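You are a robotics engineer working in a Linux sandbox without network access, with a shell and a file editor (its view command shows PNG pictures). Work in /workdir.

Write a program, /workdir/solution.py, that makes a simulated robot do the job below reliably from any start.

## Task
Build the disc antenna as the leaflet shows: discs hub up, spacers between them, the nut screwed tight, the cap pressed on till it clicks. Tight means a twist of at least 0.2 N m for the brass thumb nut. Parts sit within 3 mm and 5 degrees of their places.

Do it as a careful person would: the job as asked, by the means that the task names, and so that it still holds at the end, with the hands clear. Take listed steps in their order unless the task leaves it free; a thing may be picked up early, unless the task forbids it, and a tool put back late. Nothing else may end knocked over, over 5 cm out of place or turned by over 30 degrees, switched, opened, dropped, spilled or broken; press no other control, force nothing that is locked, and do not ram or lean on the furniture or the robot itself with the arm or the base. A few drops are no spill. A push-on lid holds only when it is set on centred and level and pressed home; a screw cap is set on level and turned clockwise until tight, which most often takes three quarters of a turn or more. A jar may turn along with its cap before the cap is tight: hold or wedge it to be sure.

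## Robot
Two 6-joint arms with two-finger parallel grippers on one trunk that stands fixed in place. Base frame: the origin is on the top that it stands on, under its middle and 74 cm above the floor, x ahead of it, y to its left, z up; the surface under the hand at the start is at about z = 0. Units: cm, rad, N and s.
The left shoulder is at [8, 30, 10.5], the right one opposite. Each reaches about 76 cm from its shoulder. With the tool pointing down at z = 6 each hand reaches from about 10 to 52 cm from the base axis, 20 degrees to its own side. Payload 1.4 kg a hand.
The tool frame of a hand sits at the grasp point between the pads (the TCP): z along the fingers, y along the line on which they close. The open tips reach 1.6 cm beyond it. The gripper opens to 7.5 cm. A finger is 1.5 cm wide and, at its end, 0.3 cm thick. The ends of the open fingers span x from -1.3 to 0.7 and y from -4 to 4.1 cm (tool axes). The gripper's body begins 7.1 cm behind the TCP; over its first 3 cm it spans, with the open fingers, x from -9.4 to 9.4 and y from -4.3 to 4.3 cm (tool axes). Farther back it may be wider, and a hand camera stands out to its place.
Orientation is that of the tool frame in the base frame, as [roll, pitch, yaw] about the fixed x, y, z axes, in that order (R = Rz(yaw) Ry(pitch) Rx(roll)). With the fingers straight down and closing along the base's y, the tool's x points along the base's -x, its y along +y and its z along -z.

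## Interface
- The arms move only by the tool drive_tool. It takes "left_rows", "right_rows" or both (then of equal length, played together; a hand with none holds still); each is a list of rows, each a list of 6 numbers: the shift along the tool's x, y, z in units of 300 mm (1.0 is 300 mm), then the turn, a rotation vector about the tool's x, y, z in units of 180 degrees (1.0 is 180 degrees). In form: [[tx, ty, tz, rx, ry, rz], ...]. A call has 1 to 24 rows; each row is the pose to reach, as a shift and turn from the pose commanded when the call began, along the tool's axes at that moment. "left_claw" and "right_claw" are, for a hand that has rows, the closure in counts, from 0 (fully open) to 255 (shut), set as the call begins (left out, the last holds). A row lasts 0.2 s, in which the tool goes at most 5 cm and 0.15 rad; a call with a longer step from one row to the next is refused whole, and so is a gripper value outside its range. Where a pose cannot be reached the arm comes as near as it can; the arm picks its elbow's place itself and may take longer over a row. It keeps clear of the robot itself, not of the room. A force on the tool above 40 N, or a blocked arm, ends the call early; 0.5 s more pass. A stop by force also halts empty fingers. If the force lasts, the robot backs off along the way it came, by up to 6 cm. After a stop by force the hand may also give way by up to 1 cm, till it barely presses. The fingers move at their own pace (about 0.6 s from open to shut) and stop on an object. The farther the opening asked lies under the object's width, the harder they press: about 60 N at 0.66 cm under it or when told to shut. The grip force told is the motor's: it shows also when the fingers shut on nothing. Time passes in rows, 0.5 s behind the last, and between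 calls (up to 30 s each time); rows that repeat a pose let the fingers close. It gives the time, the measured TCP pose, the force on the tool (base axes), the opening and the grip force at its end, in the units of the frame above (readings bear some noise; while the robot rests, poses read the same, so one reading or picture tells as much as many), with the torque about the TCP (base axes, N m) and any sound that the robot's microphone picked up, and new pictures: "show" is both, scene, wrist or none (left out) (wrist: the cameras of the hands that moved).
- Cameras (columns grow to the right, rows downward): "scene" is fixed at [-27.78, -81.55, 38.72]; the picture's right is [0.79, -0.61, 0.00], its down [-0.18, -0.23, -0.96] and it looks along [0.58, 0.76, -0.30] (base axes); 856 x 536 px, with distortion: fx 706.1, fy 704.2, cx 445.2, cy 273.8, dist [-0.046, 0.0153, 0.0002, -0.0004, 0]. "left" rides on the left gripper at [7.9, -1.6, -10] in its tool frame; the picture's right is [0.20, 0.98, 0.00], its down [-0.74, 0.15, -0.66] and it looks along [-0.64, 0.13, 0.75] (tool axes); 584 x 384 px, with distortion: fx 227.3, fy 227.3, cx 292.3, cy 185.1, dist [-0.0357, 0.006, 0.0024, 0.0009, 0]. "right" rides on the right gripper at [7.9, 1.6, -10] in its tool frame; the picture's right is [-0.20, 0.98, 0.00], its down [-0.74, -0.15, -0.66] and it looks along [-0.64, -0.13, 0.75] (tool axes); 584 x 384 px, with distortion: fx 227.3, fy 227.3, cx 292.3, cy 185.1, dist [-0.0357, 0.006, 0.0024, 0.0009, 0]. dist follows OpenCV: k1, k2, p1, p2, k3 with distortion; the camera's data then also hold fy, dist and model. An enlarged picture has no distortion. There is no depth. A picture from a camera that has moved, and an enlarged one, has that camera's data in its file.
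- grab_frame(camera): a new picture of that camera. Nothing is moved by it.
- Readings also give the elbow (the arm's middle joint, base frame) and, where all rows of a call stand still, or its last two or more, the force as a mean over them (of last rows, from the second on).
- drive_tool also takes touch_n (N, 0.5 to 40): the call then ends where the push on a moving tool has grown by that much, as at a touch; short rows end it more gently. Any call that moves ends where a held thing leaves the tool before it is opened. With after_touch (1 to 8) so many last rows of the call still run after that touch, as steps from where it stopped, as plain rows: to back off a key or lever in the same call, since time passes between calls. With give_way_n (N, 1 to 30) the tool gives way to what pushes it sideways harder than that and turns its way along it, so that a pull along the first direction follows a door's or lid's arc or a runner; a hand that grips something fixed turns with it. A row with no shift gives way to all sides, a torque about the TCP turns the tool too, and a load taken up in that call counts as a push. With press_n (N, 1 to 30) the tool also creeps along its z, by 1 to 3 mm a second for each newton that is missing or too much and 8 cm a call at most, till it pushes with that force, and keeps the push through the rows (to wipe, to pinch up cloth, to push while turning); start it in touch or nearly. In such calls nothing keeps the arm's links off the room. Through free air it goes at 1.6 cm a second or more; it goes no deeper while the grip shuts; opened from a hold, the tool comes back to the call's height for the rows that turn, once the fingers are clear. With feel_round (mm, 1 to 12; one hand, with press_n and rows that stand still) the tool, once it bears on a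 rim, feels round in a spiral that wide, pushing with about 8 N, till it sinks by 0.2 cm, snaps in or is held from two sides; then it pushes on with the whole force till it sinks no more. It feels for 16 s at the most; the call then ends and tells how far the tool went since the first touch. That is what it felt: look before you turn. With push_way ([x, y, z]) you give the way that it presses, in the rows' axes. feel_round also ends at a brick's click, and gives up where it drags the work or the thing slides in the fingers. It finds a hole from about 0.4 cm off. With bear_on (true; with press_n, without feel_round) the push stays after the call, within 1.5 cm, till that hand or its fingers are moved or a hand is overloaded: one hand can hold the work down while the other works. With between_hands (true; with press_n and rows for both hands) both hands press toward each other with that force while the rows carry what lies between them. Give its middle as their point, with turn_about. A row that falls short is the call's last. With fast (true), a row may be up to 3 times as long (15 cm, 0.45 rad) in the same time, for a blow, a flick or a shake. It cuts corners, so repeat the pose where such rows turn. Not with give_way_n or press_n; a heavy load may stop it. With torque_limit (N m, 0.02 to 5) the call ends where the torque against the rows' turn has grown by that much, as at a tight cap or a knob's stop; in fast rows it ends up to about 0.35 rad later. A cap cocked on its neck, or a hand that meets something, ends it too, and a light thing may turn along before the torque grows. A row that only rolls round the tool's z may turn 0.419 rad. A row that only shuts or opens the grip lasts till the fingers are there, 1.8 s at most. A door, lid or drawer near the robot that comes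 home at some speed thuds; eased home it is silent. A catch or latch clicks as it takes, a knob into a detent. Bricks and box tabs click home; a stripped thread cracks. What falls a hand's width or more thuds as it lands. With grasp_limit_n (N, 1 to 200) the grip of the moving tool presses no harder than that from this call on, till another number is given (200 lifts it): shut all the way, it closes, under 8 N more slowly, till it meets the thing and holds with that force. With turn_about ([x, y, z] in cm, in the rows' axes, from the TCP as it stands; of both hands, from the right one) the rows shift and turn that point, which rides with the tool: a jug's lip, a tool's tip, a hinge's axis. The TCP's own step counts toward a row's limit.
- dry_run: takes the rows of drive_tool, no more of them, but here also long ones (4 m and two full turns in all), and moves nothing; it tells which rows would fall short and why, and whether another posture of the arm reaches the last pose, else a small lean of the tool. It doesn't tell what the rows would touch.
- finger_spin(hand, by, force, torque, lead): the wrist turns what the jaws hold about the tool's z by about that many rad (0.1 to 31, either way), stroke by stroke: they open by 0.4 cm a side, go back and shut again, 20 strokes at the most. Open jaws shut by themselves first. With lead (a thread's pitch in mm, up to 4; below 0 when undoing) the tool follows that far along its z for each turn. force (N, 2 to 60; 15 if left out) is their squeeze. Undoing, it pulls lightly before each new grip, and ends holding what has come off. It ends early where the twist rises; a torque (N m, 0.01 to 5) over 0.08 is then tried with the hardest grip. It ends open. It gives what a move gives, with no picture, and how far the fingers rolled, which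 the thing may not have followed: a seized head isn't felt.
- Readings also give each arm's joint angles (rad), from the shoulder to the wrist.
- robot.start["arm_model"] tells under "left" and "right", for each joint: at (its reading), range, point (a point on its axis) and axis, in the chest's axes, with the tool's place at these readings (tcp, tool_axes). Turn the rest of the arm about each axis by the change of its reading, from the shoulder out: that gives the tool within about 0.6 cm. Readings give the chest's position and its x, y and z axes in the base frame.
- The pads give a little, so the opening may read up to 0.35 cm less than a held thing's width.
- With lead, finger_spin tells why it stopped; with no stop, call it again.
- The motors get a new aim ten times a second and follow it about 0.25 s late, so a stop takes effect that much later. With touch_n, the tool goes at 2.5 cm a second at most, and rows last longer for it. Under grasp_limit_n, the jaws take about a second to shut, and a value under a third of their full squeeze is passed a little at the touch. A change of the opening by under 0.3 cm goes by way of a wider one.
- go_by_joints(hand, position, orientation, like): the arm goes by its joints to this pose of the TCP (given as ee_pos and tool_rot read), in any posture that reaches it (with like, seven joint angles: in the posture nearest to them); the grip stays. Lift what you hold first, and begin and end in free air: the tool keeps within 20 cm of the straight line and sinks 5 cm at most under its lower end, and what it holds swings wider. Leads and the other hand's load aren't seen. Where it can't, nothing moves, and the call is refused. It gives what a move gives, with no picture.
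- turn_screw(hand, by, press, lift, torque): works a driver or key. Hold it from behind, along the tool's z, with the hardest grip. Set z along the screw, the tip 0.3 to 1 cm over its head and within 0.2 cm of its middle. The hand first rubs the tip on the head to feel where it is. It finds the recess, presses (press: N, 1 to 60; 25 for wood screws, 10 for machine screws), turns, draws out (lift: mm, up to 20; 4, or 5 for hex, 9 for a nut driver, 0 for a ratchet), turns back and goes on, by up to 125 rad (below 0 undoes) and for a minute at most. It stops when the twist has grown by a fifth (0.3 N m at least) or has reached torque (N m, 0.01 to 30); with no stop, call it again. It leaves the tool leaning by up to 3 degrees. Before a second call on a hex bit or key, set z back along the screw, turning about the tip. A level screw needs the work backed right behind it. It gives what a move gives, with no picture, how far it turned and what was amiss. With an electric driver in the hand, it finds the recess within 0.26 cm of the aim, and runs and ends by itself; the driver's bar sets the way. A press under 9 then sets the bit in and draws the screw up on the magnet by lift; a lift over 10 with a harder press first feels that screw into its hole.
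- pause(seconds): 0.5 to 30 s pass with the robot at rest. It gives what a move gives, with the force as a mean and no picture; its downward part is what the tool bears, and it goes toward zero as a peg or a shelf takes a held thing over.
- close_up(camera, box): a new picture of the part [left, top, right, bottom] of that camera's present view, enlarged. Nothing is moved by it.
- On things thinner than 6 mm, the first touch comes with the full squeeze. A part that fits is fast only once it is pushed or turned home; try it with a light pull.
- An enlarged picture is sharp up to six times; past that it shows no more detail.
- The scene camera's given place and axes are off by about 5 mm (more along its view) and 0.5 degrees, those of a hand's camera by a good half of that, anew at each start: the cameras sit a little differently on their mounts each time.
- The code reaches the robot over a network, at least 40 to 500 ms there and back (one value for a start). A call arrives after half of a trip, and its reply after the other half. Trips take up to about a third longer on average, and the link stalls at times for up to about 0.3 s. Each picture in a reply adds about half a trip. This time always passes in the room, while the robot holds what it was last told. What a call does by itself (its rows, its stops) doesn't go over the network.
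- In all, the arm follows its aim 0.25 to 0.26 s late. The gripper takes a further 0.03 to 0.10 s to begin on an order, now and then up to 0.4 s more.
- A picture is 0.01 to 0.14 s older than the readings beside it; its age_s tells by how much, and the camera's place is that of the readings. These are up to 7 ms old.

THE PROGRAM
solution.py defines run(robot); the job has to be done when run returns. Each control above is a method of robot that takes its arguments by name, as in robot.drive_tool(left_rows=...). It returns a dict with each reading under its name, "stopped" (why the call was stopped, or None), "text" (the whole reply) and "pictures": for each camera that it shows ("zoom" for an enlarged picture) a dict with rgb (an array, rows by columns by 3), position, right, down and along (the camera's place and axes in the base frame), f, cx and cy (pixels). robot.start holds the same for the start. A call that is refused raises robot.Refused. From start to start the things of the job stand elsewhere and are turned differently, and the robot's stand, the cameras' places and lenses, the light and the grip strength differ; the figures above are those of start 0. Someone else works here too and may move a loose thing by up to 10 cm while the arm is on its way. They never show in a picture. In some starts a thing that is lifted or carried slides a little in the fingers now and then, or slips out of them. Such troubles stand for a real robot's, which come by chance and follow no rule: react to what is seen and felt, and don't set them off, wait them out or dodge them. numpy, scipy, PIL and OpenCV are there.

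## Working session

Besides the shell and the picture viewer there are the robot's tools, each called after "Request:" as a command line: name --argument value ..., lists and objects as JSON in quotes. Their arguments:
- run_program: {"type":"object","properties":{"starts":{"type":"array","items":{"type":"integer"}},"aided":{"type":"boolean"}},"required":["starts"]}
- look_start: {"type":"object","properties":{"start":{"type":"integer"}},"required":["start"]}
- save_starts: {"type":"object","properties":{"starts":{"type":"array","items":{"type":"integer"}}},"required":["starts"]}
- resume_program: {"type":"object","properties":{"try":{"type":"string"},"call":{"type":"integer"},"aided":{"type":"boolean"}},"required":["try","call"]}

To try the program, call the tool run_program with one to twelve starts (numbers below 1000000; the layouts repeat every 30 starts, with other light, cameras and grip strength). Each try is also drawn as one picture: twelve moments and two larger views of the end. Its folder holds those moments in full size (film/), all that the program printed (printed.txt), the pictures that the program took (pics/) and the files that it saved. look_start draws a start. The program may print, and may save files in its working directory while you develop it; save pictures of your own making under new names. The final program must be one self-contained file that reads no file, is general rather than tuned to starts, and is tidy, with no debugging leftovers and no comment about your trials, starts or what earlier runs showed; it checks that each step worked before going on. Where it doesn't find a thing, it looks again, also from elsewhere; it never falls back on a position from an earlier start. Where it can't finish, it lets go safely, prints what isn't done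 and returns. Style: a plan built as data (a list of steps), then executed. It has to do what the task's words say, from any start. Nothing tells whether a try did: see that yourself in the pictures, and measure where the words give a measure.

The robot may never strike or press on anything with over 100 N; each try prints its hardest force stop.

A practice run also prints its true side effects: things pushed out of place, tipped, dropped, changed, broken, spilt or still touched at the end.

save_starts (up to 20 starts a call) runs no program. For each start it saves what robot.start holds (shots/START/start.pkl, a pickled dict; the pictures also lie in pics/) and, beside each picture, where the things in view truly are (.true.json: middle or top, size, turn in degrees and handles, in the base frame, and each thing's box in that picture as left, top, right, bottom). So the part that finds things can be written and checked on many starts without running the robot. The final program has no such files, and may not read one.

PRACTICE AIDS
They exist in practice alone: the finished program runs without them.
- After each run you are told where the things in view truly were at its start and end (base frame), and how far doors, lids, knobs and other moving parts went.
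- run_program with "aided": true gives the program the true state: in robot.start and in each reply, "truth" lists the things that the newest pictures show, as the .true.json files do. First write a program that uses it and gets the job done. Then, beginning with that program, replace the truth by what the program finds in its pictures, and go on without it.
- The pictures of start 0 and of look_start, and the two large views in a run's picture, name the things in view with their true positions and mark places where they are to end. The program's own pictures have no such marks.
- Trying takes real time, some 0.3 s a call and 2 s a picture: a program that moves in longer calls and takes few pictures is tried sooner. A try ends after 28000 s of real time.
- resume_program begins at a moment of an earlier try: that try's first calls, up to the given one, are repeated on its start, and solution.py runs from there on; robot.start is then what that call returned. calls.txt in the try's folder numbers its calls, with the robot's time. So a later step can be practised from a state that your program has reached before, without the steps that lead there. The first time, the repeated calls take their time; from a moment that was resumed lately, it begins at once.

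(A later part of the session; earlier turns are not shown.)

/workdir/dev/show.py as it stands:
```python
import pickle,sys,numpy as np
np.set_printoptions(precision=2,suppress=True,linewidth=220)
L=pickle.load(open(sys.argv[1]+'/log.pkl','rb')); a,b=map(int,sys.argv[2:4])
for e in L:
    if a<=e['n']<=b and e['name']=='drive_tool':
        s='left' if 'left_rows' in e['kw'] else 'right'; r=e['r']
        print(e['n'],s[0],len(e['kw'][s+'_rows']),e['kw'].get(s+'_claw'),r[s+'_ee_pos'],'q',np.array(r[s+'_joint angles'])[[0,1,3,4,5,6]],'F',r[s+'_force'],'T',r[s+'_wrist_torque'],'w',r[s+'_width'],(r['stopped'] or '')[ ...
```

Request:
run_program --starts '[114,120,121,122,123,124,125,127,130,131,133,134]' --aided true

```text
start 114: the program ran to its end; ended at 1390 s after 885 calls; force stops 0; side effects: none; picture: runs/041_start114/film.png
truly, at the start (base frame, cm): antenna foot middle [17.2, 5.4, 10.4], turned 59.0 degrees; large silver disc middle [30.5, 43.1, 1.0], turned -84.0 degrees; short white spacer middle [19.5, -12.8, 1.0], turned 167.0 degrees; copper disc middle [32.6, 32.7, 1.0], turned -84.0 degrees; short white spacer middle [19.2, -18.0, 1.0], turned -92.0 degrees; gold disc middle [18.7, 43.1, 1.0], turned -84.0 degrees; long black spacer middle [18.9, -25.0, 1.4], turned -92.0 degrees; small silver disc middle [18.9, 30.9, 1.0], turned -84.0 degrees; long black spacer middle [26.0, -11.3, 1.4], turned -92.0 degrees; small silver disc middle [23.4, 36.4, 1.0], turned -84.0 degrees; long black spacer middle [25.8, -18.2, 1.4], turned -92.0 degrees; small silver disc middle [35.6, -14.6, 1.0], turned 5.0 degrees; brass thumb nut middle [33.7, -19.7, 1.1], turned -92.0 degrees; red tip cap middle [33.5, -25.9, 1.2], turned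 -92.0 degrees; antenna leaflet middle [54.1, 19.0, 13.3], turned -89.0 degrees; disc tray middle [25.5, 37.8, 0.6], turned -84.0 degrees
truly, at the end (base frame, cm): antenna foot middle [18.5, 6.4, 10.4], turned 31.0 degrees; large silver disc middle [18.4, 6.4, 3.2], turned 155.0 degrees; copper disc middle [18.5, 6.4, 5.5], turned 176.0 degrees; small silver disc middle [18.5, 6.4, 14.1], turned 138.0 degrees; small silver disc middle [18.5, 6.3, 17.3], turned 2.0 degrees; brass thumb nut middle [18.5, 6.4, 18.6], turned 93.0 degrees; red tip cap middle [18.5, 6.4, 20.5], turned -32.0 degrees; disc tray middle [25.5, 37.8, 0.6], turned -84.0 degrees; red test plug middle [15.9, -40.0, 0.6], turned 90.0 degrees; red test plug middle [15.9, -44.0, 0.6], turned 90.0 degrees; red test lead middle [28.1, -42.0, 0.3]; yellow test plug middle [15.9, -46.0, 0.6], turned 90.0 degrees; yellow test lead middle [28.1, -48.0, 0.3]; yellow test plug middle [15.9, -50.0, 0.6], turned 90.0 degrees; green test plug middle [15.9, -52.0, 0.6], turned 90.0 degrees; blue test plug middle [15.9, 55.5, 0.6], turned 90.0 degrees
#51 put on the large silver disc: the large silver disc is no longer seen where it was
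#885 The antenna is built.

start 120: the program ran to its end; ended at 1534 s after 860 calls; force stops 0; side effects: none; picture: runs/041_start120/film.png
truly, at the start (base frame, cm): antenna foot middle [18.3, -5.5, 10.4], turned 55.0 degrees; large silver disc middle [35.4, 23.6, 1.0], turned -86.0 degrees; short white spacer middle [24.3, -34.5, 1.0], turned -178.0 degrees; copper disc middle [37.2, 13.1, 1.0], turned -86.0 degrees; short white spacer middle [22.8, -39.5, 1.0], turned -90.0 degrees; gold disc middle [23.6, 23.9, 1.0], turned -86.0 degrees; long black spacer middle [24.7, -48.0, 1.4], turned -148.0 degrees; small silver disc middle [22.6, 12.7, 1.0], turned -165.0 degrees; long black spacer middle [29.4, -32.5, 1.4], turned -90.0 degrees; small silver disc middle [28.1, 17.0, 1.0], turned -86.0 degrees; long black spacer middle [30.4, -39.8, 1.4], turned -123.0 degrees; small silver disc middle [37.4, -33.5, 1.0], turned -90.0 degrees; brass thumb nut middle [37.4, -40.7, 1.1], turned -90.0 degrees; red tip cap middle [37.4, -46.9, 1.2], turned -90.0 degrees; blue test lead middle [33.0, 37.5, 0.3]; spacer tray middle [30.6, -39.5, 0.6], turned -90.0 degrees
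truly, at the end (base frame, cm): antenna foot middle [18.2, -5.6, 10.4], turned 52.0 degrees; large silver disc middle [18.2, -5.7, 3.2], turned -144.0 degrees; copper disc middle [18.2, -5.6, 5.4], turned -140.0 degrees; gold disc middle [18.2, -5.6, 7.7], turned -107.0 degrees; long black spacer middle [18.1, -5.7, 12.5], turned -61.0 degrees; small silver disc middle [18.1, -5.6, 14.1], turned 162.0 degrees; long black spacer middle [18.2, -5.6, 15.7], turned -39.0 degrees; small silver disc middle [18.2, -5.6, 10.9], turned -145.0 degrees; long black spacer middle [18.2, -5.6, 9.3], turned -54.0 degrees; small silver disc middle [18.1, -5.7, 17.3], turned -41.0 degrees; brass thumb nut middle [18.2, -5.6, 18.6], turned 156.0 degrees; red tip cap middle [18.2, -5.6, 20.7], turned -1.0 degrees; blue test plug middle [20.9, 39.5, 0.6], turned 90.0 degrees; blue test plug middle [20.9, 35.5, 0.6], turned 90.0 degrees; grey test plug middle [20.9, 41.5, 0.6], turned 90.0 degrees; grey test plug middle [20.9, 45.5, 0.6], turned 90.0 degrees
#531 put on the nut: the brass thumb nut is no longer seen where it was
#860 The antenna is built.

start 121: the program ran to its end; ended at 1125 s after 841 calls; force stops 0; side effects: none; picture: runs/041_start121/film.png
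truly, at the start (base frame, cm): antenna foot middle [26.7, 1.8, 10.4], turned -61.0 degrees; large silver disc middle [36.0, 32.4, 1.0], turned -88.0 degrees; short white spacer middle [22.8, -22.5, 1.0], turned -90.0 degrees; copper disc middle [37.5, 21.9, 1.0], turned -88.0 degrees; short white spacer middle [22.8, -29.5, 1.0], turned -90.0 degrees; gold disc middle [24.2, 33.2, 1.0], turned -88.0 degrees; long black spacer middle [22.8, -36.5, 1.4], turned -90.0 degrees; small silver disc middle [23.7, 20.9, 1.0], turned -88.0 degrees; long black spacer middle [28.0, -21.9, 1.4], turned 50.0 degrees; small silver disc middle [28.5, 26.1, 1.0], turned -88.0 degrees; long black spacer middle [29.4, -29.5, 1.4], turned -90.0 degrees; small silver disc middle [36.2, -23.6, 1.0], turned 93.0 degrees; brass thumb nut middle [37.4, -30.7, 1.1], turned -90.0 degrees; red tip cap middle [37.4, -36.9, 1.2], turned -90.0 degrees; spacer tray middle [30.6, -29.5, 0.6], turned -90.0 degrees; disc tray middle [30.6, 27.4, 0.6], turned -88.0 degrees
truly, at the end (base frame, cm): antenna foot middle [26.0, 2.0, 10.4], turned -68.0 degrees; large silver disc middle [26.0, 2.0, 3.2], turned -154.0 degrees; short white spacer middle [26.0, 2.1, 6.6], turned -100.0 degrees; copper disc middle [26.0, 2.0, 5.5], turned -137.0 degrees; gold disc middle [26.0, 2.0, 7.7], turned 165.0 degrees; long black spacer middle [26.0, 2.0, 12.5], turned 2.0 degrees; small silver disc middle [26.0, 2.0, 10.9], turned -93.0 degrees; long black spacer middle [26.1, 2.0, 15.7], turned 98.0 degrees; small silver disc middle [26.0, 2.0, 14.1], turned -162.0 degrees; long black spacer middle [26.1, 2.0, 9.3], turned -49.0 degrees; small silver disc middle [26.0, 2.1, 17.3], turned 114.0 degrees;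 brass thumb nut middle [26.0, 2.0, 18.6], turned 176.0 degrees; red tip cap middle [26.0, 2.0, 20.5], turned -18.0 degrees; blue test plug middle [20.9, 45.5, 0.6], turned 90.0 degrees; blue test plug middle [20.9, 49.5, 0.6], turned 90.0 degrees; spacer tray middle [30.6, -29.5, 0.6], turned -90.0 degrees
#841 The antenna is built.

start 122: the program ran to its end; ended at 1247 s after 878 calls; force stops 0; side effects: none; picture: runs/041_start122/film.png
truly, at the start (base frame, cm): antenna foot middle [21.3, -12.8, 10.4], turned 173.0 degrees; large silver disc middle [30.8, 23.8, 1.0], turned -85.0 degrees; short white spacer middle [17.8, -32.5, 1.0], turned -90.0 degrees; copper disc middle [32.8, 13.4, 1.0], turned -85.0 degrees; short white spacer middle [17.8, -39.5, 1.0], turned -90.0 degrees; gold disc middle [19.0, 24.0, 1.0], turned -85.0 degrees; long black spacer middle [17.8, -46.5, 1.4], turned -90.0 degrees; small silver disc middle [19.1, 11.8, 1.0], turned -85.0 degrees; long black spacer middle [24.4, -32.5, 1.4], turned -90.0 degrees; small silver disc middle [23.6, 17.2, 1.0], turned -85.0 degrees; long black spacer middle [24.4, -39.5, 1.4], turned -90.0 degrees; small silver disc middle [34.2, -34.4, 1.0], turned -157.0 degrees; brass thumb nut middle [33.7, -40.1, 1.1], turned 156.0 degrees; red tip cap middle [32.4, -46.9, 1.2], turned -90.0 degrees; blue test lead middle [28.0, 37.5, 0.3]; spacer tray middle [25.6, -39.5, 0.6], turned -90.0 degrees
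truly, at the end (base frame, cm): antenna foot middle [15.4, -16.1, 10.4], turned 162.0 degrees; large silver disc middle [15.4, -16.1, 3.2], turned -156.0 degrees; short white spacer middle [15.4, -16.2, 6.6], turned -112.0 degrees; copper disc middle [15.5, -16.1, 5.5], turned -144.0 degrees; gold disc middle [15.4, -16.2, 7.7], turned 151.0 degrees; long black spacer middle [15.4, -16.2, 15.7], turned 20.0 degrees; small silver disc middle [15.4, -16.1, 14.1], turned -100.0 degrees; long black spacer middle [15.4, -16.2, 9.3], turned -12.0 degrees; small silver disc middle [15.4, -16.1, 10.9], turned -114.0 degrees; long black spacer middle [15.4, -16.2, 12.5], turned -1.0 degrees; small silver disc middle [15.4, -16.2, 17.3], turned -119.0 degrees; brass thumb nut middle [15.4, -16.1, 18.6], turned 105.0 degrees; red tip cap middle [15.4, -16.1, 20.5], turned -3.0 degrees; spacer tray middle [25.6, -39.5, 0.6], turned -90.0 degrees; blue test plug middle [15.9, 39.5, 0.6], turned 90.0 degrees; blue test plug middle [15.9, 35.5, 0.6], turned 90.0 degrees
#28 find the rod with the left hand: the left camera does not see the rod where it was
#878 The antenna is built.

start 123: the program ran to its end; ended at 1258 s after 917 calls; force stops 0; side effects: none; picture: runs/041_start123/film.png
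truly, at the start (base frame, cm): antenna foot middle [39.2, -9.9, 10.4], turned 137.0 degrees; large silver disc middle [40.6, 22.5, 1.0], turned -89.0 degrees; short white spacer middle [26.1, -33.9, 1.0], turned -124.0 degrees; copper disc middle [41.9, 11.9, 1.0], turned -89.0 degrees; short white spacer middle [27.5, -41.2, 1.0], turned 127.0 degrees; gold disc middle [28.9, 23.5, 1.0], turned -89.0 degrees; long black spacer middle [27.8, -46.5, 1.4], turned -90.0 degrees; small silver disc middle [28.1, 11.3, 1.0], turned -89.0 degrees; long black spacer middle [34.4, -32.5, 1.4], turned -90.0 degrees; small silver disc middle [33.0, 16.4, 1.0], turned -89.0 degrees; long black spacer middle [34.4, -39.5, 1.4], turned -90.0 degrees; small silver disc middle [42.4, -33.5, 1.0], turned -90.0 degrees; brass thumb nut middle [42.4, -39.2, 1.1], turned 176.0 degrees; red tip cap middle [41.9, -45.3, 1.2], turned 6.0 degrees; blue test lead middle [38.0, 37.5, 0.3]; spacer tray middle [35.6, -39.5, 0.6], turned -90.0 degrees
truly, at the end (base frame, cm): antenna foot middle [39.2, -9.9, 10.4], turned 137.0 degrees; large silver disc middle [39.3, -10.0, 3.2], turned -127.0 degrees; copper disc middle [39.2, -9.9, 5.5], turned -118.0 degrees; gold disc middle [39.2, -9.8, 7.7], turned -100.0 degrees; small silver disc middle [39.2, -9.9, 14.1], turned -111.0 degrees; small silver disc middle [39.3, -9.9, 17.3], turned -68.0 degrees; brass thumb nut middle [39.2, -9.9, 18.6], turned -36.0 degrees; red tip cap middle [39.2, -9.9, 20.5], turned 61.0 degrees; blue test plug middle [25.9, 39.5, 0.6], turned 90.0 degrees; blue test plug middle [25.9, 35.5, 0.6], turned 90.0 degrees; grey test plug middle [25.9, 41.5, 0.6], turned 90.0 degrees; grey test plug middle [25.9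, 45.5, 0.6], turned 90.0 degrees; black test plug middle [25.9, 47.5, 0.6], turned 90.0 degrees; spacer tray middle [35.6, -39.6, 0.6], turned -90.0 degrees; black test plug middle [25.9, 51.5, 0.6], turned 90.0 degrees; blue test lead middle [38.0, 37.5, 0.3]
#559 put on the nut: the right arm did not get there: stopped in row 9 (right hand): the held thing left the tool; the commanded pose is now the measured o
#568 put on the nut: the brass thumb nut is no longer seen where it was
#917 The antenna is built.

start 124: the program ran to its end; ended at 1486 s after 902 calls; force stops 0; side effects: none; picture: runs/041_start124/film.png
truly, at the start (base frame, cm): antenna foot middle [39.3, -4.5, 10.4], turned -7.0 degrees; large silver disc middle [36.1, 32.3, 1.0], turned -90.0 degrees; short white spacer middle [22.7, -24.2, 1.0], turned -47.0 degrees; copper disc middle [37.2, 21.7, 1.0], turned -90.0 degrees; short white spacer middle [22.5, -28.3, 1.0], turned -170.0 degrees; gold disc middle [24.4, 33.5, 1.0], turned -90.0 degrees; long black spacer middle [24.0, -36.9, 1.4], turned -83.0 degrees; small silver disc middle [23.4, 21.3, 1.0], turned -90.0 degrees; long black spacer middle [28.8, -22.2, 1.4], turned -83.0 degrees; small silver disc middle [28.4, 26.3, 1.0], turned -90.0 degrees; long black spacer middle [29.7, -29.1, 1.4], turned -83.0 degrees; small silver disc middle [38.6, -23.2, 1.0], turned 111.0 degrees; brass thumb nut middle [37.8, -29.3, 1.1], turned -83.0 degrees; red tip cap middle [40.4, -34.9, 1.2], turned -62.0 degrees; spacer tray middle [30.9, -29.0, 0.6], turned -83.0 degrees; disc tray middle [30.6, 27.5, 0.6], turned -90.0 degrees
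truly, at the end (base frame, cm): antenna foot middle [36.8, 4.4, 10.4], turned -16.0 degrees; large silver disc middle [36.8, 4.4, 3.2], turned -143.0 degrees; copper disc middle [36.8, 4.4, 5.5], turned -126.0 degrees; gold disc middle [36.9, 4.4, 7.7], turned -151.0 degrees; long black spacer middle [36.8, 4.4, 9.3], turned -13.0 degrees; small silver disc middle [36.8, 4.5, 14.1], turned -84.0 degrees; long black spacer middle [36.8, 4.4, 12.5], turned -78.0 degrees; small silver disc middle [36.8, 4.4, 10.9], turned -137.0 degrees; small silver disc middle [36.8, 4.4, 17.3], turned 121.0 degrees; brass thumb nut middle [36.8, 4.4, 18.6], turned 141.0 degrees; red tip cap middle [36.8, 4.4, 20.5], turned -6.0 degrees; blue test plug middle [20.9, 45.5, 0.6], turned 90.0 degrees; blue test plug middle [20.9, 49.5, 0.6], turned 90.0 degrees; grey test plug middle [20.9, 51.5, 0.6], turned 90.0 degrees; red test plug middle [20.9, -50.0, 0.6], turned 90.0 degrees; spacer tray middle [30.9, -29.0, 0.6], turned -83.0 degrees
#37 find the rod with the left hand: the left camera does not see the rod where it was
#268 put on the gold disc: the left arm did not get there: stopped in row 10 (left hand): the held thing left the tool; the commanded pose is now the measu
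#902 The antenna is built.

start 125: the program ran to its end; ended at 1155 s after 870 calls; force stops 0; side effects: none; picture: runs/041_start125/film.png
truly, at the start (base frame, cm): antenna foot middle [20.3, -7.5, 10.4], turned 28.0 degrees; large silver disc middle [31.4, 27.4, 1.0], turned -93.0 degrees; short white spacer middle [19.2, -28.9, 1.0], turned 127.0 degrees; copper disc middle [32.0, 16.8, 1.0], turned -93.0 degrees; short white spacer middle [17.8, -34.5, 1.0], turned -90.0 degrees; gold disc middle [19.7, 29.2, 1.0], turned -93.0 degrees; long black spacer middle [17.8, -41.5, 1.4], turned -90.0 degrees; small silver disc middle [18.2, 17.0, 1.0], turned -93.0 degrees; long black spacer middle [24.4, -27.5, 1.4], turned -90.0 degrees; small silver disc middle [23.4, 21.8, 1.0], turned -93.0 degrees; long black spacer middle [24.4, -34.5, 1.4], turned -90.0 degrees; small silver disc middle [32.4, -28.5, 1.0], turned -90.0 degrees; brass thumb nut middle [32.4, -35.7, 1.1], turned -90.0 degrees; red tip cap middle [33.2, -40.1, 1.2], turned 93.0 degrees; spacer tray middle [25.6, -34.5, 0.6], turned -90.0 degrees; disc tray middle [25.7, 22.9, 0.6], turned -93.0 degrees
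truly, at the end (base frame, cm): antenna foot middle [20.3, -7.5, 10.4], turned 28.0 degrees; large silver disc middle [20.3, -7.6, 3.2], turned -159.0 degrees; copper disc middle [20.3, -7.5, 5.5], turned -141.0 degrees; gold disc middle [20.3, -7.4, 7.7], turned -79.0 degrees; long black spacer middle [20.4, -7.5, 12.5], turned 14.0 degrees; small silver disc middle [20.3, -7.5, 14.1], turned -78.0 degrees; long black spacer middle [20.3, -7.6, 9.3], turned -16.0 degrees; small silver disc middle [20.4, -7.5, 10.9], turned -107.0 degrees; long black spacer middle [20.3, -7.5, 15.7], turned -7.0 degrees; small silver disc middle [20.3, -7.5, 17.3], turned -55.0 degrees; brass thumb nut middle [20.3, -7.5, 18.6], turned -119.0 degrees; red tip cap middle [20.3, -7.5, 20.5], turned 170.0 degrees; spacer tray middle [25.6, -34.5, 0.6], turned -90.0 degrees; blue test plug middle [15.9, 40.5, 0.6], turned 90.0 degrees; blue test lead middle [28.0, 42.5, 0.3]; blue test plug middle [15.9, 44.5, 0.6], turned 90.0 degrees
#548 put on the nut: the right arm did not get there: stopped in row 3 (right hand): the held thing left the tool; the commanded pose is now the measured o
#870 The antenna is built.

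start 127: the program ran to its end; ended at 1472 s after 837 calls; force stops 0; side effects: none; picture: runs/041_start127/film.png
truly, at the start (base frame, cm): antenna foot middle [18.1, 13.3, 10.4], turned -69.0 degrees; large silver disc middle [36.2, 44.7, 1.0], turned -87.0 degrees; short white spacer middle [22.8, -12.5, 1.0], turned -90.0 degrees; copper disc middle [37.8, 34.2, 1.0], turned -87.0 degrees; short white spacer middle [22.2, -18.2, 1.0], turned 134.0 degrees; gold disc middle [24.4, 45.4, 1.0], turned -87.0 degrees; long black spacer middle [22.7, -27.9, 1.4], turned -115.0 degrees; small silver disc middle [22.9, 31.6, 1.0], turned 121.0 degrees; long black spacer middle [29.4, -12.5, 1.4], turned -90.0 degrees; small silver disc middle [28.8, 38.3, 1.0], turned -87.0 degrees; long black spacer middle [28.5, -17.9, 1.4], turned -44.0 degrees; small silver disc middle [37.4, -13.5, 1.0], turned -90.0 degrees; brass thumb nut middle [37.4, -20.7, 1.1], turned -90.0 degrees; red tip cap middle [37.4, -26.9, 1.2], turned -90.0 degrees; disc tray middle [30.9, 39.7, 0.6], turned -87.0 degrees; spacer tray middle [30.6, -19.5, 0.6], turned -90.0 degrees
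truly, at the end (base frame, cm): antenna foot middle [17.9, 13.3, 10.4], turned -72.0 degrees; large silver disc middle [17.9, 13.3, 3.2], turned -166.0 degrees; copper disc middle [18.0, 13.3, 5.5], turned -154.0 degrees; gold disc middle [18.0, 13.3, 7.7], turned 175.0 degrees; long black spacer middle [17.9, 13.3, 9.3], turned -147.0 degrees; small silver disc middle [17.9, 13.3, 14.1], turned 18.0 degrees; long black spacer middle [17.9, 13.3, 15.7], turned -71.0 degrees; small silver disc middle [17.9, 13.3, 10.9], turned -175.0 degrees; long black spacer middle [17.9, 13.3, 12.5], turned -59.0 degrees; small silver disc middle [17.9, 13.3, 17.3], turned -60.0 degrees; brass thumb nut middle [17.9, 13.3, 18.6], turned -172.0 degrees; red tip cap middle [17.9, 13.3, 20.5], turned -21.0 degrees; red test plug middle [20.9, -40.0, 0.6], turned 90.0 degrees; red test plug middle [20.9, -44.0, 0.6], turned 90.0 degrees; yellow test plug middle [20.9, -46.0, 0.6], turned 90.0 degrees; disc tray middle [30.9, 39.7, 0.6], turned -87.0 degrees
#837 The antenna is built.

start 130: the program ran to its end; ended at 1293 s after 888 calls; force stops 0; side effects: none; picture: runs/041_start130/film.png
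truly, at the start (base frame, cm): antenna foot middle [19.7, 2.4, 10.4], turned -67.0 degrees; large silver disc middle [41.5, 36.6, 1.0], turned -89.0 degrees; short white spacer middle [26.4, -16.1, 1.0], turned -112.0 degrees; copper disc middle [42.8, 26.0, 1.0], turned -89.0 degrees; short white spacer middle [27.8, -24.5, 1.0], turned -90.0 degrees; gold disc middle [29.7, 39.2, 1.0], turned -117.0 degrees; long black spacer middle [27.8, -31.5, 1.4], turned -90.0 degrees; small silver disc middle [29.0, 25.4, 1.0], turned -89.0 degrees; long black spacer middle [34.4, -17.5, 1.4], turned -90.0 degrees; small silver disc middle [33.9, 30.5, 1.0], turned -89.0 degrees; long black spacer middle [34.9, -26.0, 1.4], turned 54.0 degrees; small silver disc middle [42.4, -18.5, 1.0], turned -90.0 degrees; brass thumb nut middle [42.4, -25.7, 1.1], turned -90.0 degrees; red tip cap middle [42.4, -31.9, 1.2], turned -90.0 degrees; disc tray middle [36.1, 31.7, 0.6], turned -89.0 degrees; spacer tray middle [35.6, -24.5, 0.6], turned -90.0 degrees
truly, at the end (base frame, cm): antenna foot middle [19.6, 2.2, 10.4], turned -69.0 degrees; large silver disc middle [19.5, 2.2, 3.2], turned -164.0 degrees; copper disc middle [19.5, 2.3, 5.5], turned -167.0 degrees; gold disc middle [19.6, 2.2, 7.7], turned 152.0 degrees; long black spacer middle [19.5, 2.2, 9.3], turned -9.0 degrees; small silver disc middle [19.5, 2.3, 10.9], turned -149.0 degrees; long black spacer middle [19.6, 2.2, 12.5], turned -57.0 degrees; small silver disc middle [19.5, 2.3, 14.1], turned -163.0 degrees; long black spacer middle [19.5, 2.2, 15.7], turned 140.0 degrees; small silver disc middle [19.5, 2.3, 17.3], turned -57.0 degrees; brass thumb nut middle [19.6, 2.2, 18.6], turned -156.0 degrees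; red tip cap middle [19.6, 2.2, 20.5], turned -18.0 degrees; red test plug middle [25.9, -45.0, 0.6], turned 90.0 degrees; red test plug middle [25.9, -49.0, 0.6], turned 90.0 degrees; yellow test plug middle [25.9, -51.0, 0.6], turned 90.0 degrees; blue test plug middle [25.9, 50.5, 0.6], turned 90.0 degrees
#143 put on the copper disc: the copper disc is no longer seen where it was
#888 The antenna is built.

start 131: the program ran to its end; ended at 1203 s after 854 calls; force stops 0; side effects: none; picture: runs/041_start131/film.png
truly, at the start (base frame, cm): antenna foot middle [21.3, -11.1, 10.4], turned 117.0 degrees; large silver disc middle [40.8, 24.7, 1.0], turned -89.0 degrees; short white spacer middle [27.8, -32.5, 1.0], turned -90.0 degrees; copper disc middle [42.1, 14.1, 1.0], turned -89.0 degrees; short white spacer middle [27.8, -39.5, 1.0], turned -90.0 degrees; gold disc middle [29.1, 25.8, 1.0], turned -89.0 degrees; long black spacer middle [27.8, -46.5, 1.4], turned -90.0 degrees; small silver disc middle [28.3, 13.6, 1.0], turned -89.0 degrees; long black spacer middle [32.5, -30.7, 1.4], turned -98.0 degrees; small silver disc middle [33.2, 18.6, 1.0], turned -89.0 degrees; long black spacer middle [34.4, -39.5, 1.4], turned -90.0 degrees; small silver disc middle [42.4, -33.5, 1.0], turned -90.0 degrees; brass thumb nut middle [42.4, -40.7, 1.1], turned -90.0 degrees; red tip cap middle [42.3, -45.0, 1.2], turned -148.0 degrees; blue test lead middle [38.0, 37.5, 0.3]; disc tray middle [35.4, 19.8, 0.6], turned -89.0 degrees
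truly, at the end (base frame, cm): antenna foot middle [20.8, -11.6, 10.4], turned 109.0 degrees; large silver disc middle [20.8, -11.6, 3.2], turned -164.0 degrees; copper disc middle [20.8, -11.6, 5.5], turned -148.0 degrees; gold disc middle [20.8, -11.5, 7.7], turned -164.0 degrees; small silver disc middle [20.7, -11.6, 10.9], turned -142.0 degrees; small silver disc middle [20.8, -11.6, 14.1], turned -158.0 degrees; small silver disc middle [20.8, -11.5, 17.3], turned -55.0 degrees; brass thumb nut middle [20.8, -11.6, 18.6], turned 161.0 degrees; red tip cap middle [20.8, -11.6, 20.5], turned -68.0 degrees; blue test plug middle [25.9, 39.5, 0.6], turned 90.0 degrees; blue test plug middle [25.9, 35.5, 0.6], turned 90.0 degrees; grey test plug middle [25.9, 41.5, 0.6], turned 90.0 degrees; grey test plug middle [25.9, 45.5, 0.6], turned 90.0 degrees; black test plug middle [25.9, 47.5, 0.6], turned 90.0 degrees; spacer tray middle [35.6, -39.5, 0.6], turned -90.0 degrees; black test plug middle [25.9, 51.5, 0.6], turned 90.0 degrees
#854 The antenna is built.

start 133: the program ran to its end; ended at 1276 s after 855 calls; force stops 0; side effects: none; picture: runs/041_start133/film.png
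truly, at the start (base frame, cm): antenna foot middle [24.2, -5.0, 10.4], turned -157.0 degrees; large silver disc middle [36.1, 32.4, 1.0], turned -93.0 degrees; short white spacer middle [22.8, -22.5, 1.0], turned -90.0 degrees; copper disc middle [36.7, 21.8, 1.0], turned -93.0 degrees; short white spacer middle [22.8, -29.5, 1.0], turned -90.0 degrees; gold disc middle [24.4, 34.1, 1.0], turned -93.0 degrees; small silver disc middle [22.9, 22.0, 1.0], turned -93.0 degrees; long black spacer middle [28.4, -21.5, 1.4], turned -8.0 degrees; small silver disc middle [28.1, 26.7, 1.0], turned -93.0 degrees; long black spacer middle [29.4, -29.5, 1.4], turned -90.0 degrees; small silver disc middle [37.4, -23.5, 1.0], turned -90.0 degrees; brass thumb nut middle [37.4, -30.7, 1.1], turned -90.0 degrees; red tip cap middle [37.4, -36.9, 1.2], turned -90.0 degrees; disc tray middle [30.4, 27.8, 0.6], turned -93.0 degrees; spacer tray middle [30.6, -29.5, 0.6], turned -90.0 degrees; blue test lead middle [33.0, 47.5, 0.3]
truly, at the end (base frame, cm): antenna foot middle [23.1, -4.3, 10.4], turned -176.0 degrees; large silver disc middle [23.2, -4.3, 3.2], turned 177.0 degrees; copper disc middle [23.1, -4.3, 5.4], turned -163.0 degrees; gold disc middle [23.1, -4.3, 7.7], turned 131.0 degrees; small silver disc middle [23.1, -4.3, 14.1], turned -120.0 degrees; small silver disc middle [23.2, -4.3, 10.9], turned 152.0 degrees; small silver disc middle [23.1, -4.3, 17.3], turned -90.0 degrees; brass thumb nut middle [23.1, -4.3, 18.6], turned 128.0 degrees; red tip cap middle [23.1, -4.3, 20.5], turned -20.0 degrees; blue test plug middle [20.9, 45.5, 0.6], turned 90.0 degrees; red test plug middle [20.9, -50.0, 0.6], turned 90.0 degrees; blue test plug middle [20.9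, 49.5, 0.6], turned 90.0 degrees; disc tray middle [30.4, 27.8, 0.6], turned -93.0 degrees; spacer tray middle [30.6, -29.5, 0.6], turned -90.0 degrees; grey test plug middle [20.9, 51.5, 0.6], turned 90.0 degrees; blue test lead middle [33.0, 47.5, 0.3]
#855 The antenna is built.

start 134: the program ran to its end; ended at 1144 s after 884 calls; force stops 0; side effects: none; picture: runs/041_start134/film.png
truly, at the start (base frame, cm): antenna foot middle [38.0, 5.5, 10.4], turned 84.0 degrees; large silver disc middle [35.7, 43.7, 1.0], turned -84.0 degrees; short white spacer middle [23.4, -12.5, 1.0], turned -88.0 degrees; copper disc middle [37.9, 33.2, 1.0], turned -84.0 degrees; short white spacer middle [24.9, -20.3, 1.0], turned 61.0 degrees; gold disc middle [23.9, 43.6, 1.0], turned -84.0 degrees; long black spacer middle [23.8, -26.5, 1.4], turned -88.0 degrees; small silver disc middle [24.2, 31.4, 1.0], turned -84.0 degrees; long black spacer middle [30.0, -12.4, 1.4], turned -88.0 degrees; small silver disc middle [28.7, 36.9, 1.0], turned -84.0 degrees; long black spacer middle [30.2, -19.4, 1.4], turned -88.0 degrees; small silver disc middle [37.7, -14.7, 1.0], turned -172.0 degrees; brass thumb nut middle [39.2, -22.0, 1.1], turned 167.0 degrees; red tip cap middle [38.4, -26.5, 1.2], turned -88.0 degrees; disc tray middle [30.7, 38.3, 0.6], turned -84.0 degrees; spacer tray middle [31.4, -19.3, 0.6], turned -88.0 degrees
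truly, at the end (base frame, cm): antenna foot middle [37.3, 5.2, 10.4], turned 77.0 degrees; large silver disc middle [37.4, 5.1, 3.2], turned -156.0 degrees; copper disc middle [37.3, 5.2, 5.5], turned -139.0 degrees; gold disc middle [37.4, 5.2, 7.7], turned 177.0 degrees; long black spacer middle [37.3, 5.2, 9.3], turned -20.0 degrees; small silver disc middle [37.3, 5.2, 14.1], turned -173.0 degrees; long black spacer middle [37.4, 5.2, 12.5], turned -95.0 degrees; small silver disc middle [37.3, 5.3, 10.9], turned -156.0 degrees; long black spacer middle [37.4, 5.3, 15.7], turned -87.0 degrees; small silver disc middle [37.3, 5.3, 17.3], turned -179.0 degrees; brass thumb nut middle [37.3, 5.2, 18.6], turned 22.0 degrees; red tip cap middle [37.3, 5.2, 20.5], turned -47.0 degrees; red test plug middle [20.9, -40.0, 0.6], turned 90.0 degrees; red test plug middle [20.9, -44.0, 0.6], turned 90.0 degrees; yellow test plug middle [20.9, -46.0, 0.6], turned 90.0 degrees; disc tray middle [30.7, 38.3, 0.6], turned -84.0 degrees
#884 The antenna is built.
```

```bash
cd /workdir; cp -r src dev/src_041; grep -n -A40 "press on the cap" runs/041_start120/notes.txt | tail -32 | cut -c1-200; for s in 114 133; do grep -E "twist|^#[0-9]+ nut|stroke" runs/041_start$s/notes.txt | tail -32 | cut -c1-150; done
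```

```text
531:#821 ===== press on the cap till it clicks real 1516 cpu 63
532-#823 sighting 0.75 [ 38.05 -47.59   0.4 ]
533-#824 inspect red cap score 0.90 [-0.29  0.35  0.16] [-1.69 -1.87] True
534-#824       learn [-0.16  1.69  1.87] chi 0.8
535-#824 azimuth 0 0.00 lean 32.00 [[-1.5, -3.7], [-1.4, -3.7], [-1.3, -3.7], [-1.2, -3.7], [-1.0, -3.7], [-0.9, -3.7]]
536-#826 inspect red cap score 0.87 [-0.    0.03  0.07] [-1.4  -1.83] True
537-#826       learn [-0.07  1.4   1.83] chi 0.5
538-#829 inspect red cap score 0.78 [ 0.13  0.07 -0.05] [-0.9 -1.4] True
539-#829       learn [0.05 0.9  1.4 ] chi 0.3
540-#832 down [ 0.11 -0.04 -0.   -0.13 -0.15  0.03]
541-#833 gripped 1.22 60.10
542-#836 held score 0.96 [ 0.81 -0.01  1.98] [ 0.   -0.    0.04] [ 0.13 -0.87 -0.08] 1.22
543-#838 held score 0.91 [ 0.81 -0.01  1.98] [-0.01 -0.    0.02] [-0.01 -0.17  0.01] 1.22
544-#839 on rod brass thumb nut score 0.84 [-0.16  0.06 -0.08] [-0.15 -0.08  0.  ]
545-#839       learn [0.14 0.12 0.08 0.   0.17] chi 1.2
546-#842 on rod brass thumb nut score 0.88 [ 0.03  0.07 -0.03] [ 0.04 -0.05  0.  ]
547-#842       learn [ 0.05 -0.06  0.03 -0.07 -0.01] chi 1.3
548-#846 held score 0.92 [ 0.81 -0.02  1.98] [-0.01 -0.    0.02] [ 0.08  0.03 -0.05] 1.22
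549-#847 on rod brass thumb nut score 0.87 [ 0.03 -0.01 -0.03] [-0.11 -0.03  0.  ]
550-#847       learn [-0.02 -0.02  0.03  0.02  0.11] chi 0.3
551-#851 enter (0, 0) [-0.01 -0.03 -0.68 -0.07  0.36 -0.11] [2.14 0.24 3.  ] -0.08
552-#852 held score 0.90 [ 0.81 -0.02  1.99] [-0.01 -0.    0.02] [-0.   -0.01  0.  ] 1.22
553-#853 press 0.00 -0.12 [0.7, 2.8, 5.8] 1.22
554-#854 press 0.30 -0.04 [0.1, 0.2, 9.4] 1.22
555-#855 !! ['heard: snap']
556-#855 press 0.60 0.10 [-1.1, -2.0, 12.0] 1.22
557-#856 !! ['heard: pop']
558-#859 on rod red cap score 0.83 [0.07 0.05 0.1 ] [-0.25 -1.81  0.  ]
559-#859       learn [ 0.02 -0.07 -0.1  -1.48  1.08] chi 2.2
560-#860 The antenna is built.
#785 twist 0.15 0.02 gap 0.02 2.32
#786 twist 0.11 -0.04 gap 0.01 2.32
#787 twist 0.14 -0.01 gap 0.01 2.32
#790 nut 0.74 disc 0.85 gap 0.01 (0.01) [0.02 0.02 0.03]
#793 twist 0.14 -0.02 gap 0.00 2.29
#794 twist 0.11 -0.03 gap 0.00 2.29
#795 twist 0.15 0.00 gap 0.00 2.28
#796 twist 0.12 -0.02 gap 0.00 2.28
#799 nut 0.73 disc 0.82 gap -0.03 (0.00) [-0.01 -0.01  0.01]
#802 twist 0.13 -0.03 gap 0.00 2.31
#803 twist 0.16 0.03 gap 0.00 2.31
#804 twist 0.15 0.00 gap 0.00 2.31
#805 twist 0.12 -0.03 gap 0.00 2.32
#808 nut 0.73 disc 0.81 gap -0.01 (0.00) [-0.08  0.02  0.02]
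#811 twist 0.12 -0.03 gap 0.00 2.32
#812 twist 0.16 0.02 gap 0.00 2.32
#813 twist 0.16 0.01 gap 0.00 2.32
#814 twist 0.23 0.08 gap 0.00 2.32
#817 nut 0.75 disc 0.82 gap -0.04 (0.00) [ 0.08 -0.01 -0.05]
#820 twist 0.16 0.01 gap 0.00 2.30
#821 twist 0.27 0.13 gap 0.00 2.30
#822 twist 0.34 0.19 gap 0.00 2.30
#823 twist 0.30 0.16 gap 0.00 2.30
#826 nut 0.79 disc 0.82 gap -0.04 (0.00) [ 0.02 -0.   -0.08]
#829 twist 0.31 0.16 gap 0.00 2.31
#830 twist 0.39 0.26 gap 0.00 2.31
#831 twist 0.45 0.31 gap 0.00 2.31
#832 twist 0.17 0.02 gap 0.00 2.31
#835 nut 0.75 disc 0.84 gap -0.05 (0.00) [ 0.75  0.12 -0.09]
#838 twist 0.42 0.27 gap 0.00 2.36
#839 twist 0.80 0.67 gap 0.00 2.33
#840 twist 1.10 0.95 gap 0.00 2.45
#755 twist 0.15 0.00 gap 0.05 2.32
#756 twist 0.15 0.02 gap 0.04 2.32
#757 twist 0.18 0.02 gap 0.03 2.32
#758 twist 0.11 -0.06 gap 0.03 2.32
#761 nut 0.78 disc 0.84 gap 0.04 (0.03) [ 0.04 -0.03  0.04]
#764 twist 0.19 0.04 gap 0.03 2.32
#765 twist 0.14 0.01 gap 0.02 2.32
#766 twist 0.17 0.01 gap 0.01 2.32
#767 twist 0.16 -0.00 gap 0.01 2.32
#770 nut 0.81 disc 0.85 gap 0.04 (0.01) [-0.05 -0.08  0.07]
#773 twist 0.11 -0.04 gap 0.01 2.33
#774 twist 0.13 0.00 gap 0.00 2.33
#775 twist 0.17 0.01 gap 0.00 2.33
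#776 twist 0.14 -0.02 gap 0.00 2.33
#779 nut 0.80 disc 0.86 gap 0.00 (0.00) [-0.03  0.07  0.02]
#782 twist 0.17 0.02 gap 0.00 2.32
#783 twist 0.14 0.01 gap 0.00 2.32
#784 twist 0.23 0.07 gap 0.00 2.33
#785 twist 0.26 0.10 gap 0.00 2.33
#788 nut 0.84 disc 0.85 gap -0.02 (0.00) [ 0.04  0.03 -0.01]
#791 twist 0.21 0.06 gap 0.00 2.33
#792 twist 0.30 0.17 gap 0.00 2.30
#793 twist 0.31 0.15 gap 0.00 2.30
#794 twist 0.41 0.25 gap 0.00 2.30
#797 nut 0.80 disc 0.85 gap -0.02 (0.00) [-0.02  0.01 -0.04]
#800 twist 0.33 0.18 gap 0.00 2.35
#801 twist 0.42 0.29 gap 0.00 2.35
#802 twist 0.43 0.27 gap 0.00 2.35
#803 twist 0.33 0.17 gap 0.00 2.35
#806 nut 0.77 disc 0.85 gap 0.01 (0.00) [-0.71  0.48 -0.03]
#809 twist 0.48 0.33 gap 0.00 2.33
#810 twist None 0.45 gap 0.00 2.39
```

```bash
cd /workdir && for r in runs/03[389]_* runs/041_*; do echo "$r $(grep -A60 'press on the cap' $r/notes.txt | grep -E ' press [0-9]|heard' | sed -E 's/ +/ /g; s/\[-?[0-9.]+, -?[0-9.]+, (-?[0-9.]+)\] [0-9.]+/F\1/; s/press //; s/!! //' | tr '\n' ' ' | cut -c1-220)"; done; python dev/show.py runs/041_start120 848 860 | cut -c1-200
```

```text
runs/033_start62 #937 0.00 -0.10 F5.0 #938 0.30 -0.05 F9.7 #939 ['heard: snap'] #939 0.60 0.20 F11.2 
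runs/033_start63 #862 0.00 -0.11 F6.5 #863 0.30 -0.08 F8.8 #864 0.60 0.03 F10.7 #865 ['heard: snap'] #865 0.90 0.13 F13.1 
runs/033_start64 #878 0.00 -0.12 F7.1 #879 0.30 -0.06 F8.3 #880 0.60 0.02 F11.3 #881 ['heard: snap'] #881 0.90 0.13 F13.1 
runs/033_start66 
runs/033_start67 #855 0.00 -0.03 F6.4 #856 0.30 0.02 F-0.3 #857 0.60 0.12 F10.0 #858 0.90 0.17 F12.6 #859 ['heard: snap'] #859 1.20 0.30 F14.2 
runs/033_start68 
runs/033_start71 #893 0.00 -0.11 F8.0 #894 ['heard: snap'] #894 0.30 0.05 F11.6 
runs/033_start74 #911 0.00 -0.13 F6.2 #912 0.30 -0.05 F7.9 #913 0.60 0.01 F10.6 #914 0.90 0.09 F11.4 #915 ['heard: snap'] #915 1.20 0.24 F8.3 
runs/033_start75 #873 0.00 -0.09 F4.6 #874 0.30 -0.00 F8.2 #875 0.60 0.09 F10.0 #876 0.90 0.14 F10.3 #877 1.20 0.22 F12.1 #878 ['heard: snap'] #878 1.50 0.35 F13.3 
runs/033_start76 #882 0.00 -0.08 F7.3 #883 0.30 -0.00 F9.3 #884 0.60 0.06 F9.7 #885 0.90 0.14 F11.6 #886 1.20 0.20 F12.3 #887 ['heard: snap'] #887 1.50 0.33 F13.8 
runs/033_start88 #845 0.00 -0.17 F6.8 #846 0.30 -0.11 F10.6 #847 ['heard: snap'] #847 0.60 0.18 F12.7 
runs/033_start89 #853 0.00 -0.13 F6.6 #854 0.30 -0.08 F10.0 #855 ['heard: snap'] #855 0.60 0.08 F14.0 
runs/038_start100 #891 0.00 -0.17 F3.5 #892 0.30 0.00 F7.2 #893 0.60 0.06 F9.4 #894 0.90 0.14 F11.6 #895 ['heard: snap'] #895 1.20 0.26 F16.5 
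runs/038_start102 #958 0.00 -0.14 F5.1 #959 0.30 0.01 F7.8 #960 ['heard: snap'] #960 0.60 0.15 F11.0 
runs/038_start103 #866 0.00 -0.11 F-0.8 #867 0.30 -0.07 F7.6 #868 ['heard: snap'] #868 0.60 0.09 F10.0 
runs/038_start107 #862 0.00 -0.08 F6.3 #863 0.30 -0.01 F10.2 #864 0.60 0.04 F11.2 #865 ['heard: snap'] #865 0.90 0.16 F13.8 
runs/038_start113 #848 0.00 -0.11 F5.9 #849 0.30 -0.05 F9.9 #850 ['heard: snap'] #850 0.60 0.09 F11.2 
runs/038_start114 
runs/038_start90 #847 0.00 -0.10 F5.8 #848 0.30 -0.04 F10.1 #849 ['heard: snap'] #849 0.60 0.11 F14.2 
runs/038_start91 #840 0.00 -0.12 F4.8 #841 0.30 -0.02 F7.5 #842 0.60 0.04 F9.3 #843 ['heard: snap'] #843 0.90 0.17 F9.7 
runs/038_start95 #861 0.00 -0.14 F3.6 #862 0.30 -0.01 F8.2 #863 ['heard: snap'] #863 0.60 0.11 F11.6 
runs/038_start96 #876 0.00 -0.10 F6.3 #877 0.30 -0.03 F8.2 #878 0.60 0.07 F10.8 #879 ['heard: snap'] #879 0.90 0.20 F12.8 
runs/038_start98 
runs/038_start99 #860 0.00 -0.11 F6.7 #861 0.30 -0.04 F9.1 #862 0.60 0.03 F11.3 #863 ['heard: snap'] #863 0.90 0.21 F14.2 
runs/039_start108 #859 0.00 -0.10 F7.7 #860 0.30 -0.04 F9.6 #861 ['heard: snap'] #861 0.60 0.12 F12.6 
runs/039_start109 #841 0.00 -0.08 F6.5 #842 0.30 -0.02 F10.0 #843 ['heard: snap'] #843 0.60 0.12 F10.6 
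runs/039_start110 #840 0.00 -0.11 F5.9 #841 0.30 -0.03 F6.8 #842 ['heard: snap'] #842 0.60 0.10 F12.7 
runs/039_start111 #848 0.00 -0.13 F6.0 #849 0.30 -0.07 F9.8 #850 0.60 0.02 F11.4 #851 ['heard: snap'] #851 0.90 0.14 F15.4 
runs/039_start112 #840 0.00 -0.10 F6.4 #841 0.30 -0.03 F10.1 #842 ['heard: snap'] #842 0.60 0.11 F12.3 
runs/039_start114 
runs/039_start115 #854 0.00 -0.07 F5.8 #855 0.30 -0.01 F6.5 #856 0.60 0.05 F7.7 #857 0.90 0.12 F9.0 #858 1.20 0.17 F11.9 #859 ['heard: snap'] #859 1.50 0.24 F12.3 
runs/039_start116 #841 0.00 -0.11 F5.7 #842 0.30 -0.02 F9.7 #843 ['heard: snap'] #843 0.60 0.18 F13.5 
runs/039_start117 #842 0.00 -0.09 F6.1 #843 0.30 -0.05 F8.5 #844 ['heard: snap'] #844 0.60 0.10 F14.7 
runs/039_start66 #884 0.00 -0.11 F6.1 #885 0.30 -0.03 F8.1 #886 0.60 0.06 F11.2 #887 ['heard: snap'] #887 0.90 0.19 F5.0 
runs/039_start68 #908 0.00 -0.11 F7.6 #909 0.30 -0.06 F7.9 #910 0.60 0.03 F9.4 #911 0.90 0.09 F12.1 #912 ['heard: snap'] #912 1.20 0.24 F13.8 
runs/039_start98 #855 0.00 -0.12 F6.4 #856 0.30 -0.04 F0.2 #857 0.60 0.05 F11.3 #858 0.90 0.11 F10.2 #859 ['heard: snap'] #859 1.20 0.23 F13.6 
runs/041_start114 #877 0.00 -0.13 F6.8 #878 0.30 -0.03 F9.4 #879 0.60 0.03 F10.6 #880 ['heard: snap'] #880 0.90 0.15 F12.7 
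runs/041_start120 #853 0.00 -0.12 F5.8 #854 0.30 -0.04 F9.4 #855 ['heard: snap'] #855 0.60 0.10 F12.0 #856 ['heard: pop'] 
runs/041_start121 #833 0.00 -0.12 F5.2 #834 0.30 -0.05 F8.6 #835 0.60 0.02 F11.4 #836 ['heard: snap'] #836 0.90 0.16 F13.6 
runs/041_start122 #871 0.00 -0.14 F4.5 #872 0.30 0.03 F8.3 #873 ['heard: snap'] #873 0.60 0.18 F14.2 
runs/041_start123 #909 0.00 -0.13 F5.2 #910 0.30 -0.05 F9.1 #911 0.60 0.01 F10.7 #912 ['heard: snap'] #912 0.90 0.17 F13.3 
runs/041_start124 #894 0.00 -0.12 F7.4 #895 0.30 -0.04 F8.9 #896 0.60 0.03 F11.3 #897 ['heard: snap'] #897 0.90 0.16 F13.5 
runs/041_start125 #863 0.00 -0.10 F3.7 #864 0.30 -0.03 F10.1 #865 ['heard: snap'] #865 0.60 0.10 F12.9 
runs/041_start127 #829 0.00 -0.11 F7.1 #830 0.30 -0.05 F-2.6 #831 0.60 0.05 F7.1 #832 ['heard: snap'] #832 0.90 0.19 F11.4 
runs/041_start130 #881 0.00 -0.10 F5.7 #882 0.30 -0.04 F8.6 #883 ['heard: snap'] #883 0.60 0.14 F9.3 
runs/041_start131 #847 0.00 -0.11 F6.2 #848 0.30 -0.04 F11.1 #849 ['heard: snap'] #849 0.60 0.15 F12.6 
runs/041_start133 #848 0.00 -0.10 F4.9 #849 0.30 -0.04 F8.1 #850 ['heard: snap'] #850 0.60 0.08 F9.6 
runs/041_start134 #875 0.00 -0.10 F6.4 #876 0.30 -0.02 F8.2 #877 0.60 0.04 F9.3 #878 0.90 0.12 F12.2 #879 ['heard: snap'] #879 1.20 0.26 F13.5 
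848 r 2 None [18.64, -6.28, 22.64] q [ 1.07 -0.25  1.67  1.2   1.54 -0.02] F [0.1, 1.9, 1.2] T [-0.08, 0.0, 0.01] w 1.22 
849 r 2 None [18.59, -6.27, 22.48] q [ 1.07 -0.25  1.68  1.2   1.54 -0.02] F [1.5, 3.4, 4.1] T [-0.13, 0.01, -0.03] w 1.22 
850 r 2 None [18.62, -6.28, 22.14] q [ 1.06 -0.25  1.69  1.19  1.54 -0.02] F [1.4, 4.0, 4.8] T [-0.1, 0.0, -0.03] w 1.22 
851 r 2 None [18.59, -6.31, 21.85] q [ 1.07 -0.26  1.71  1.18  1.54 -0.02] F [0.8, 2.0, 3.0] T [-0.13, 0.03, -0.03] w 1.22 
853 r 2 None [18.59, -6.3, 21.64] q [ 1.06 -0.26  1.72  1.17  1.54 -0.02] F [0.7, 2.8, 5.8] T [-0.12, -0.03, -0.02] w 1.22 
854 r 2 None [18.51, -6.24, 21.56] q [ 1.07 -0.28  1.74  1.15  1.54 -0.02] F [0.1, 0.2, 9.4] T [-0.08, -0.02, -0.02] w 1.22 
855 r 2 None [18.54, -6.32, 21.41] q [ 1.07 -0.29  1.75  1.14  1.54 -0.02] F [-1.1, -2.0, 12.0] T [-0.1, -0.04, -0.04] w 1.22 
856 r 2 None [18.5, -6.34, 21.52] q [ 1.06 -0.29  1.75  1.14  1.53 -0.02] F [0.4, 2.4, 2.9] T [-0.03, 0.03, 0.04] w 1.22 
857 r 4 170 [18.55, -6.33, 21.68] q [ 1.06 -0.29  1.75  1.14  1.53 -0.02] F [-2.0, -2.2, -3.9] T [-0.05, -0.05, 0.07] w 2.47 
858 r 5 None [16.22, -10.78, 24.18] q [ 1.05 -0.42  1.72  1.3   1.52 -0.03] F [-0.8, -0.3, -3.2] T [0.07, -0.07, -0.03] w 2.47 
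860 r 19 248 [21.66, -37.29, 16.33] q [-0.45 -0.26  1.89  1.45  1.57  0.04] F [1.1, -0.1, 2.6] T [0.01, -0.08, 0.02] w 0.12 
```

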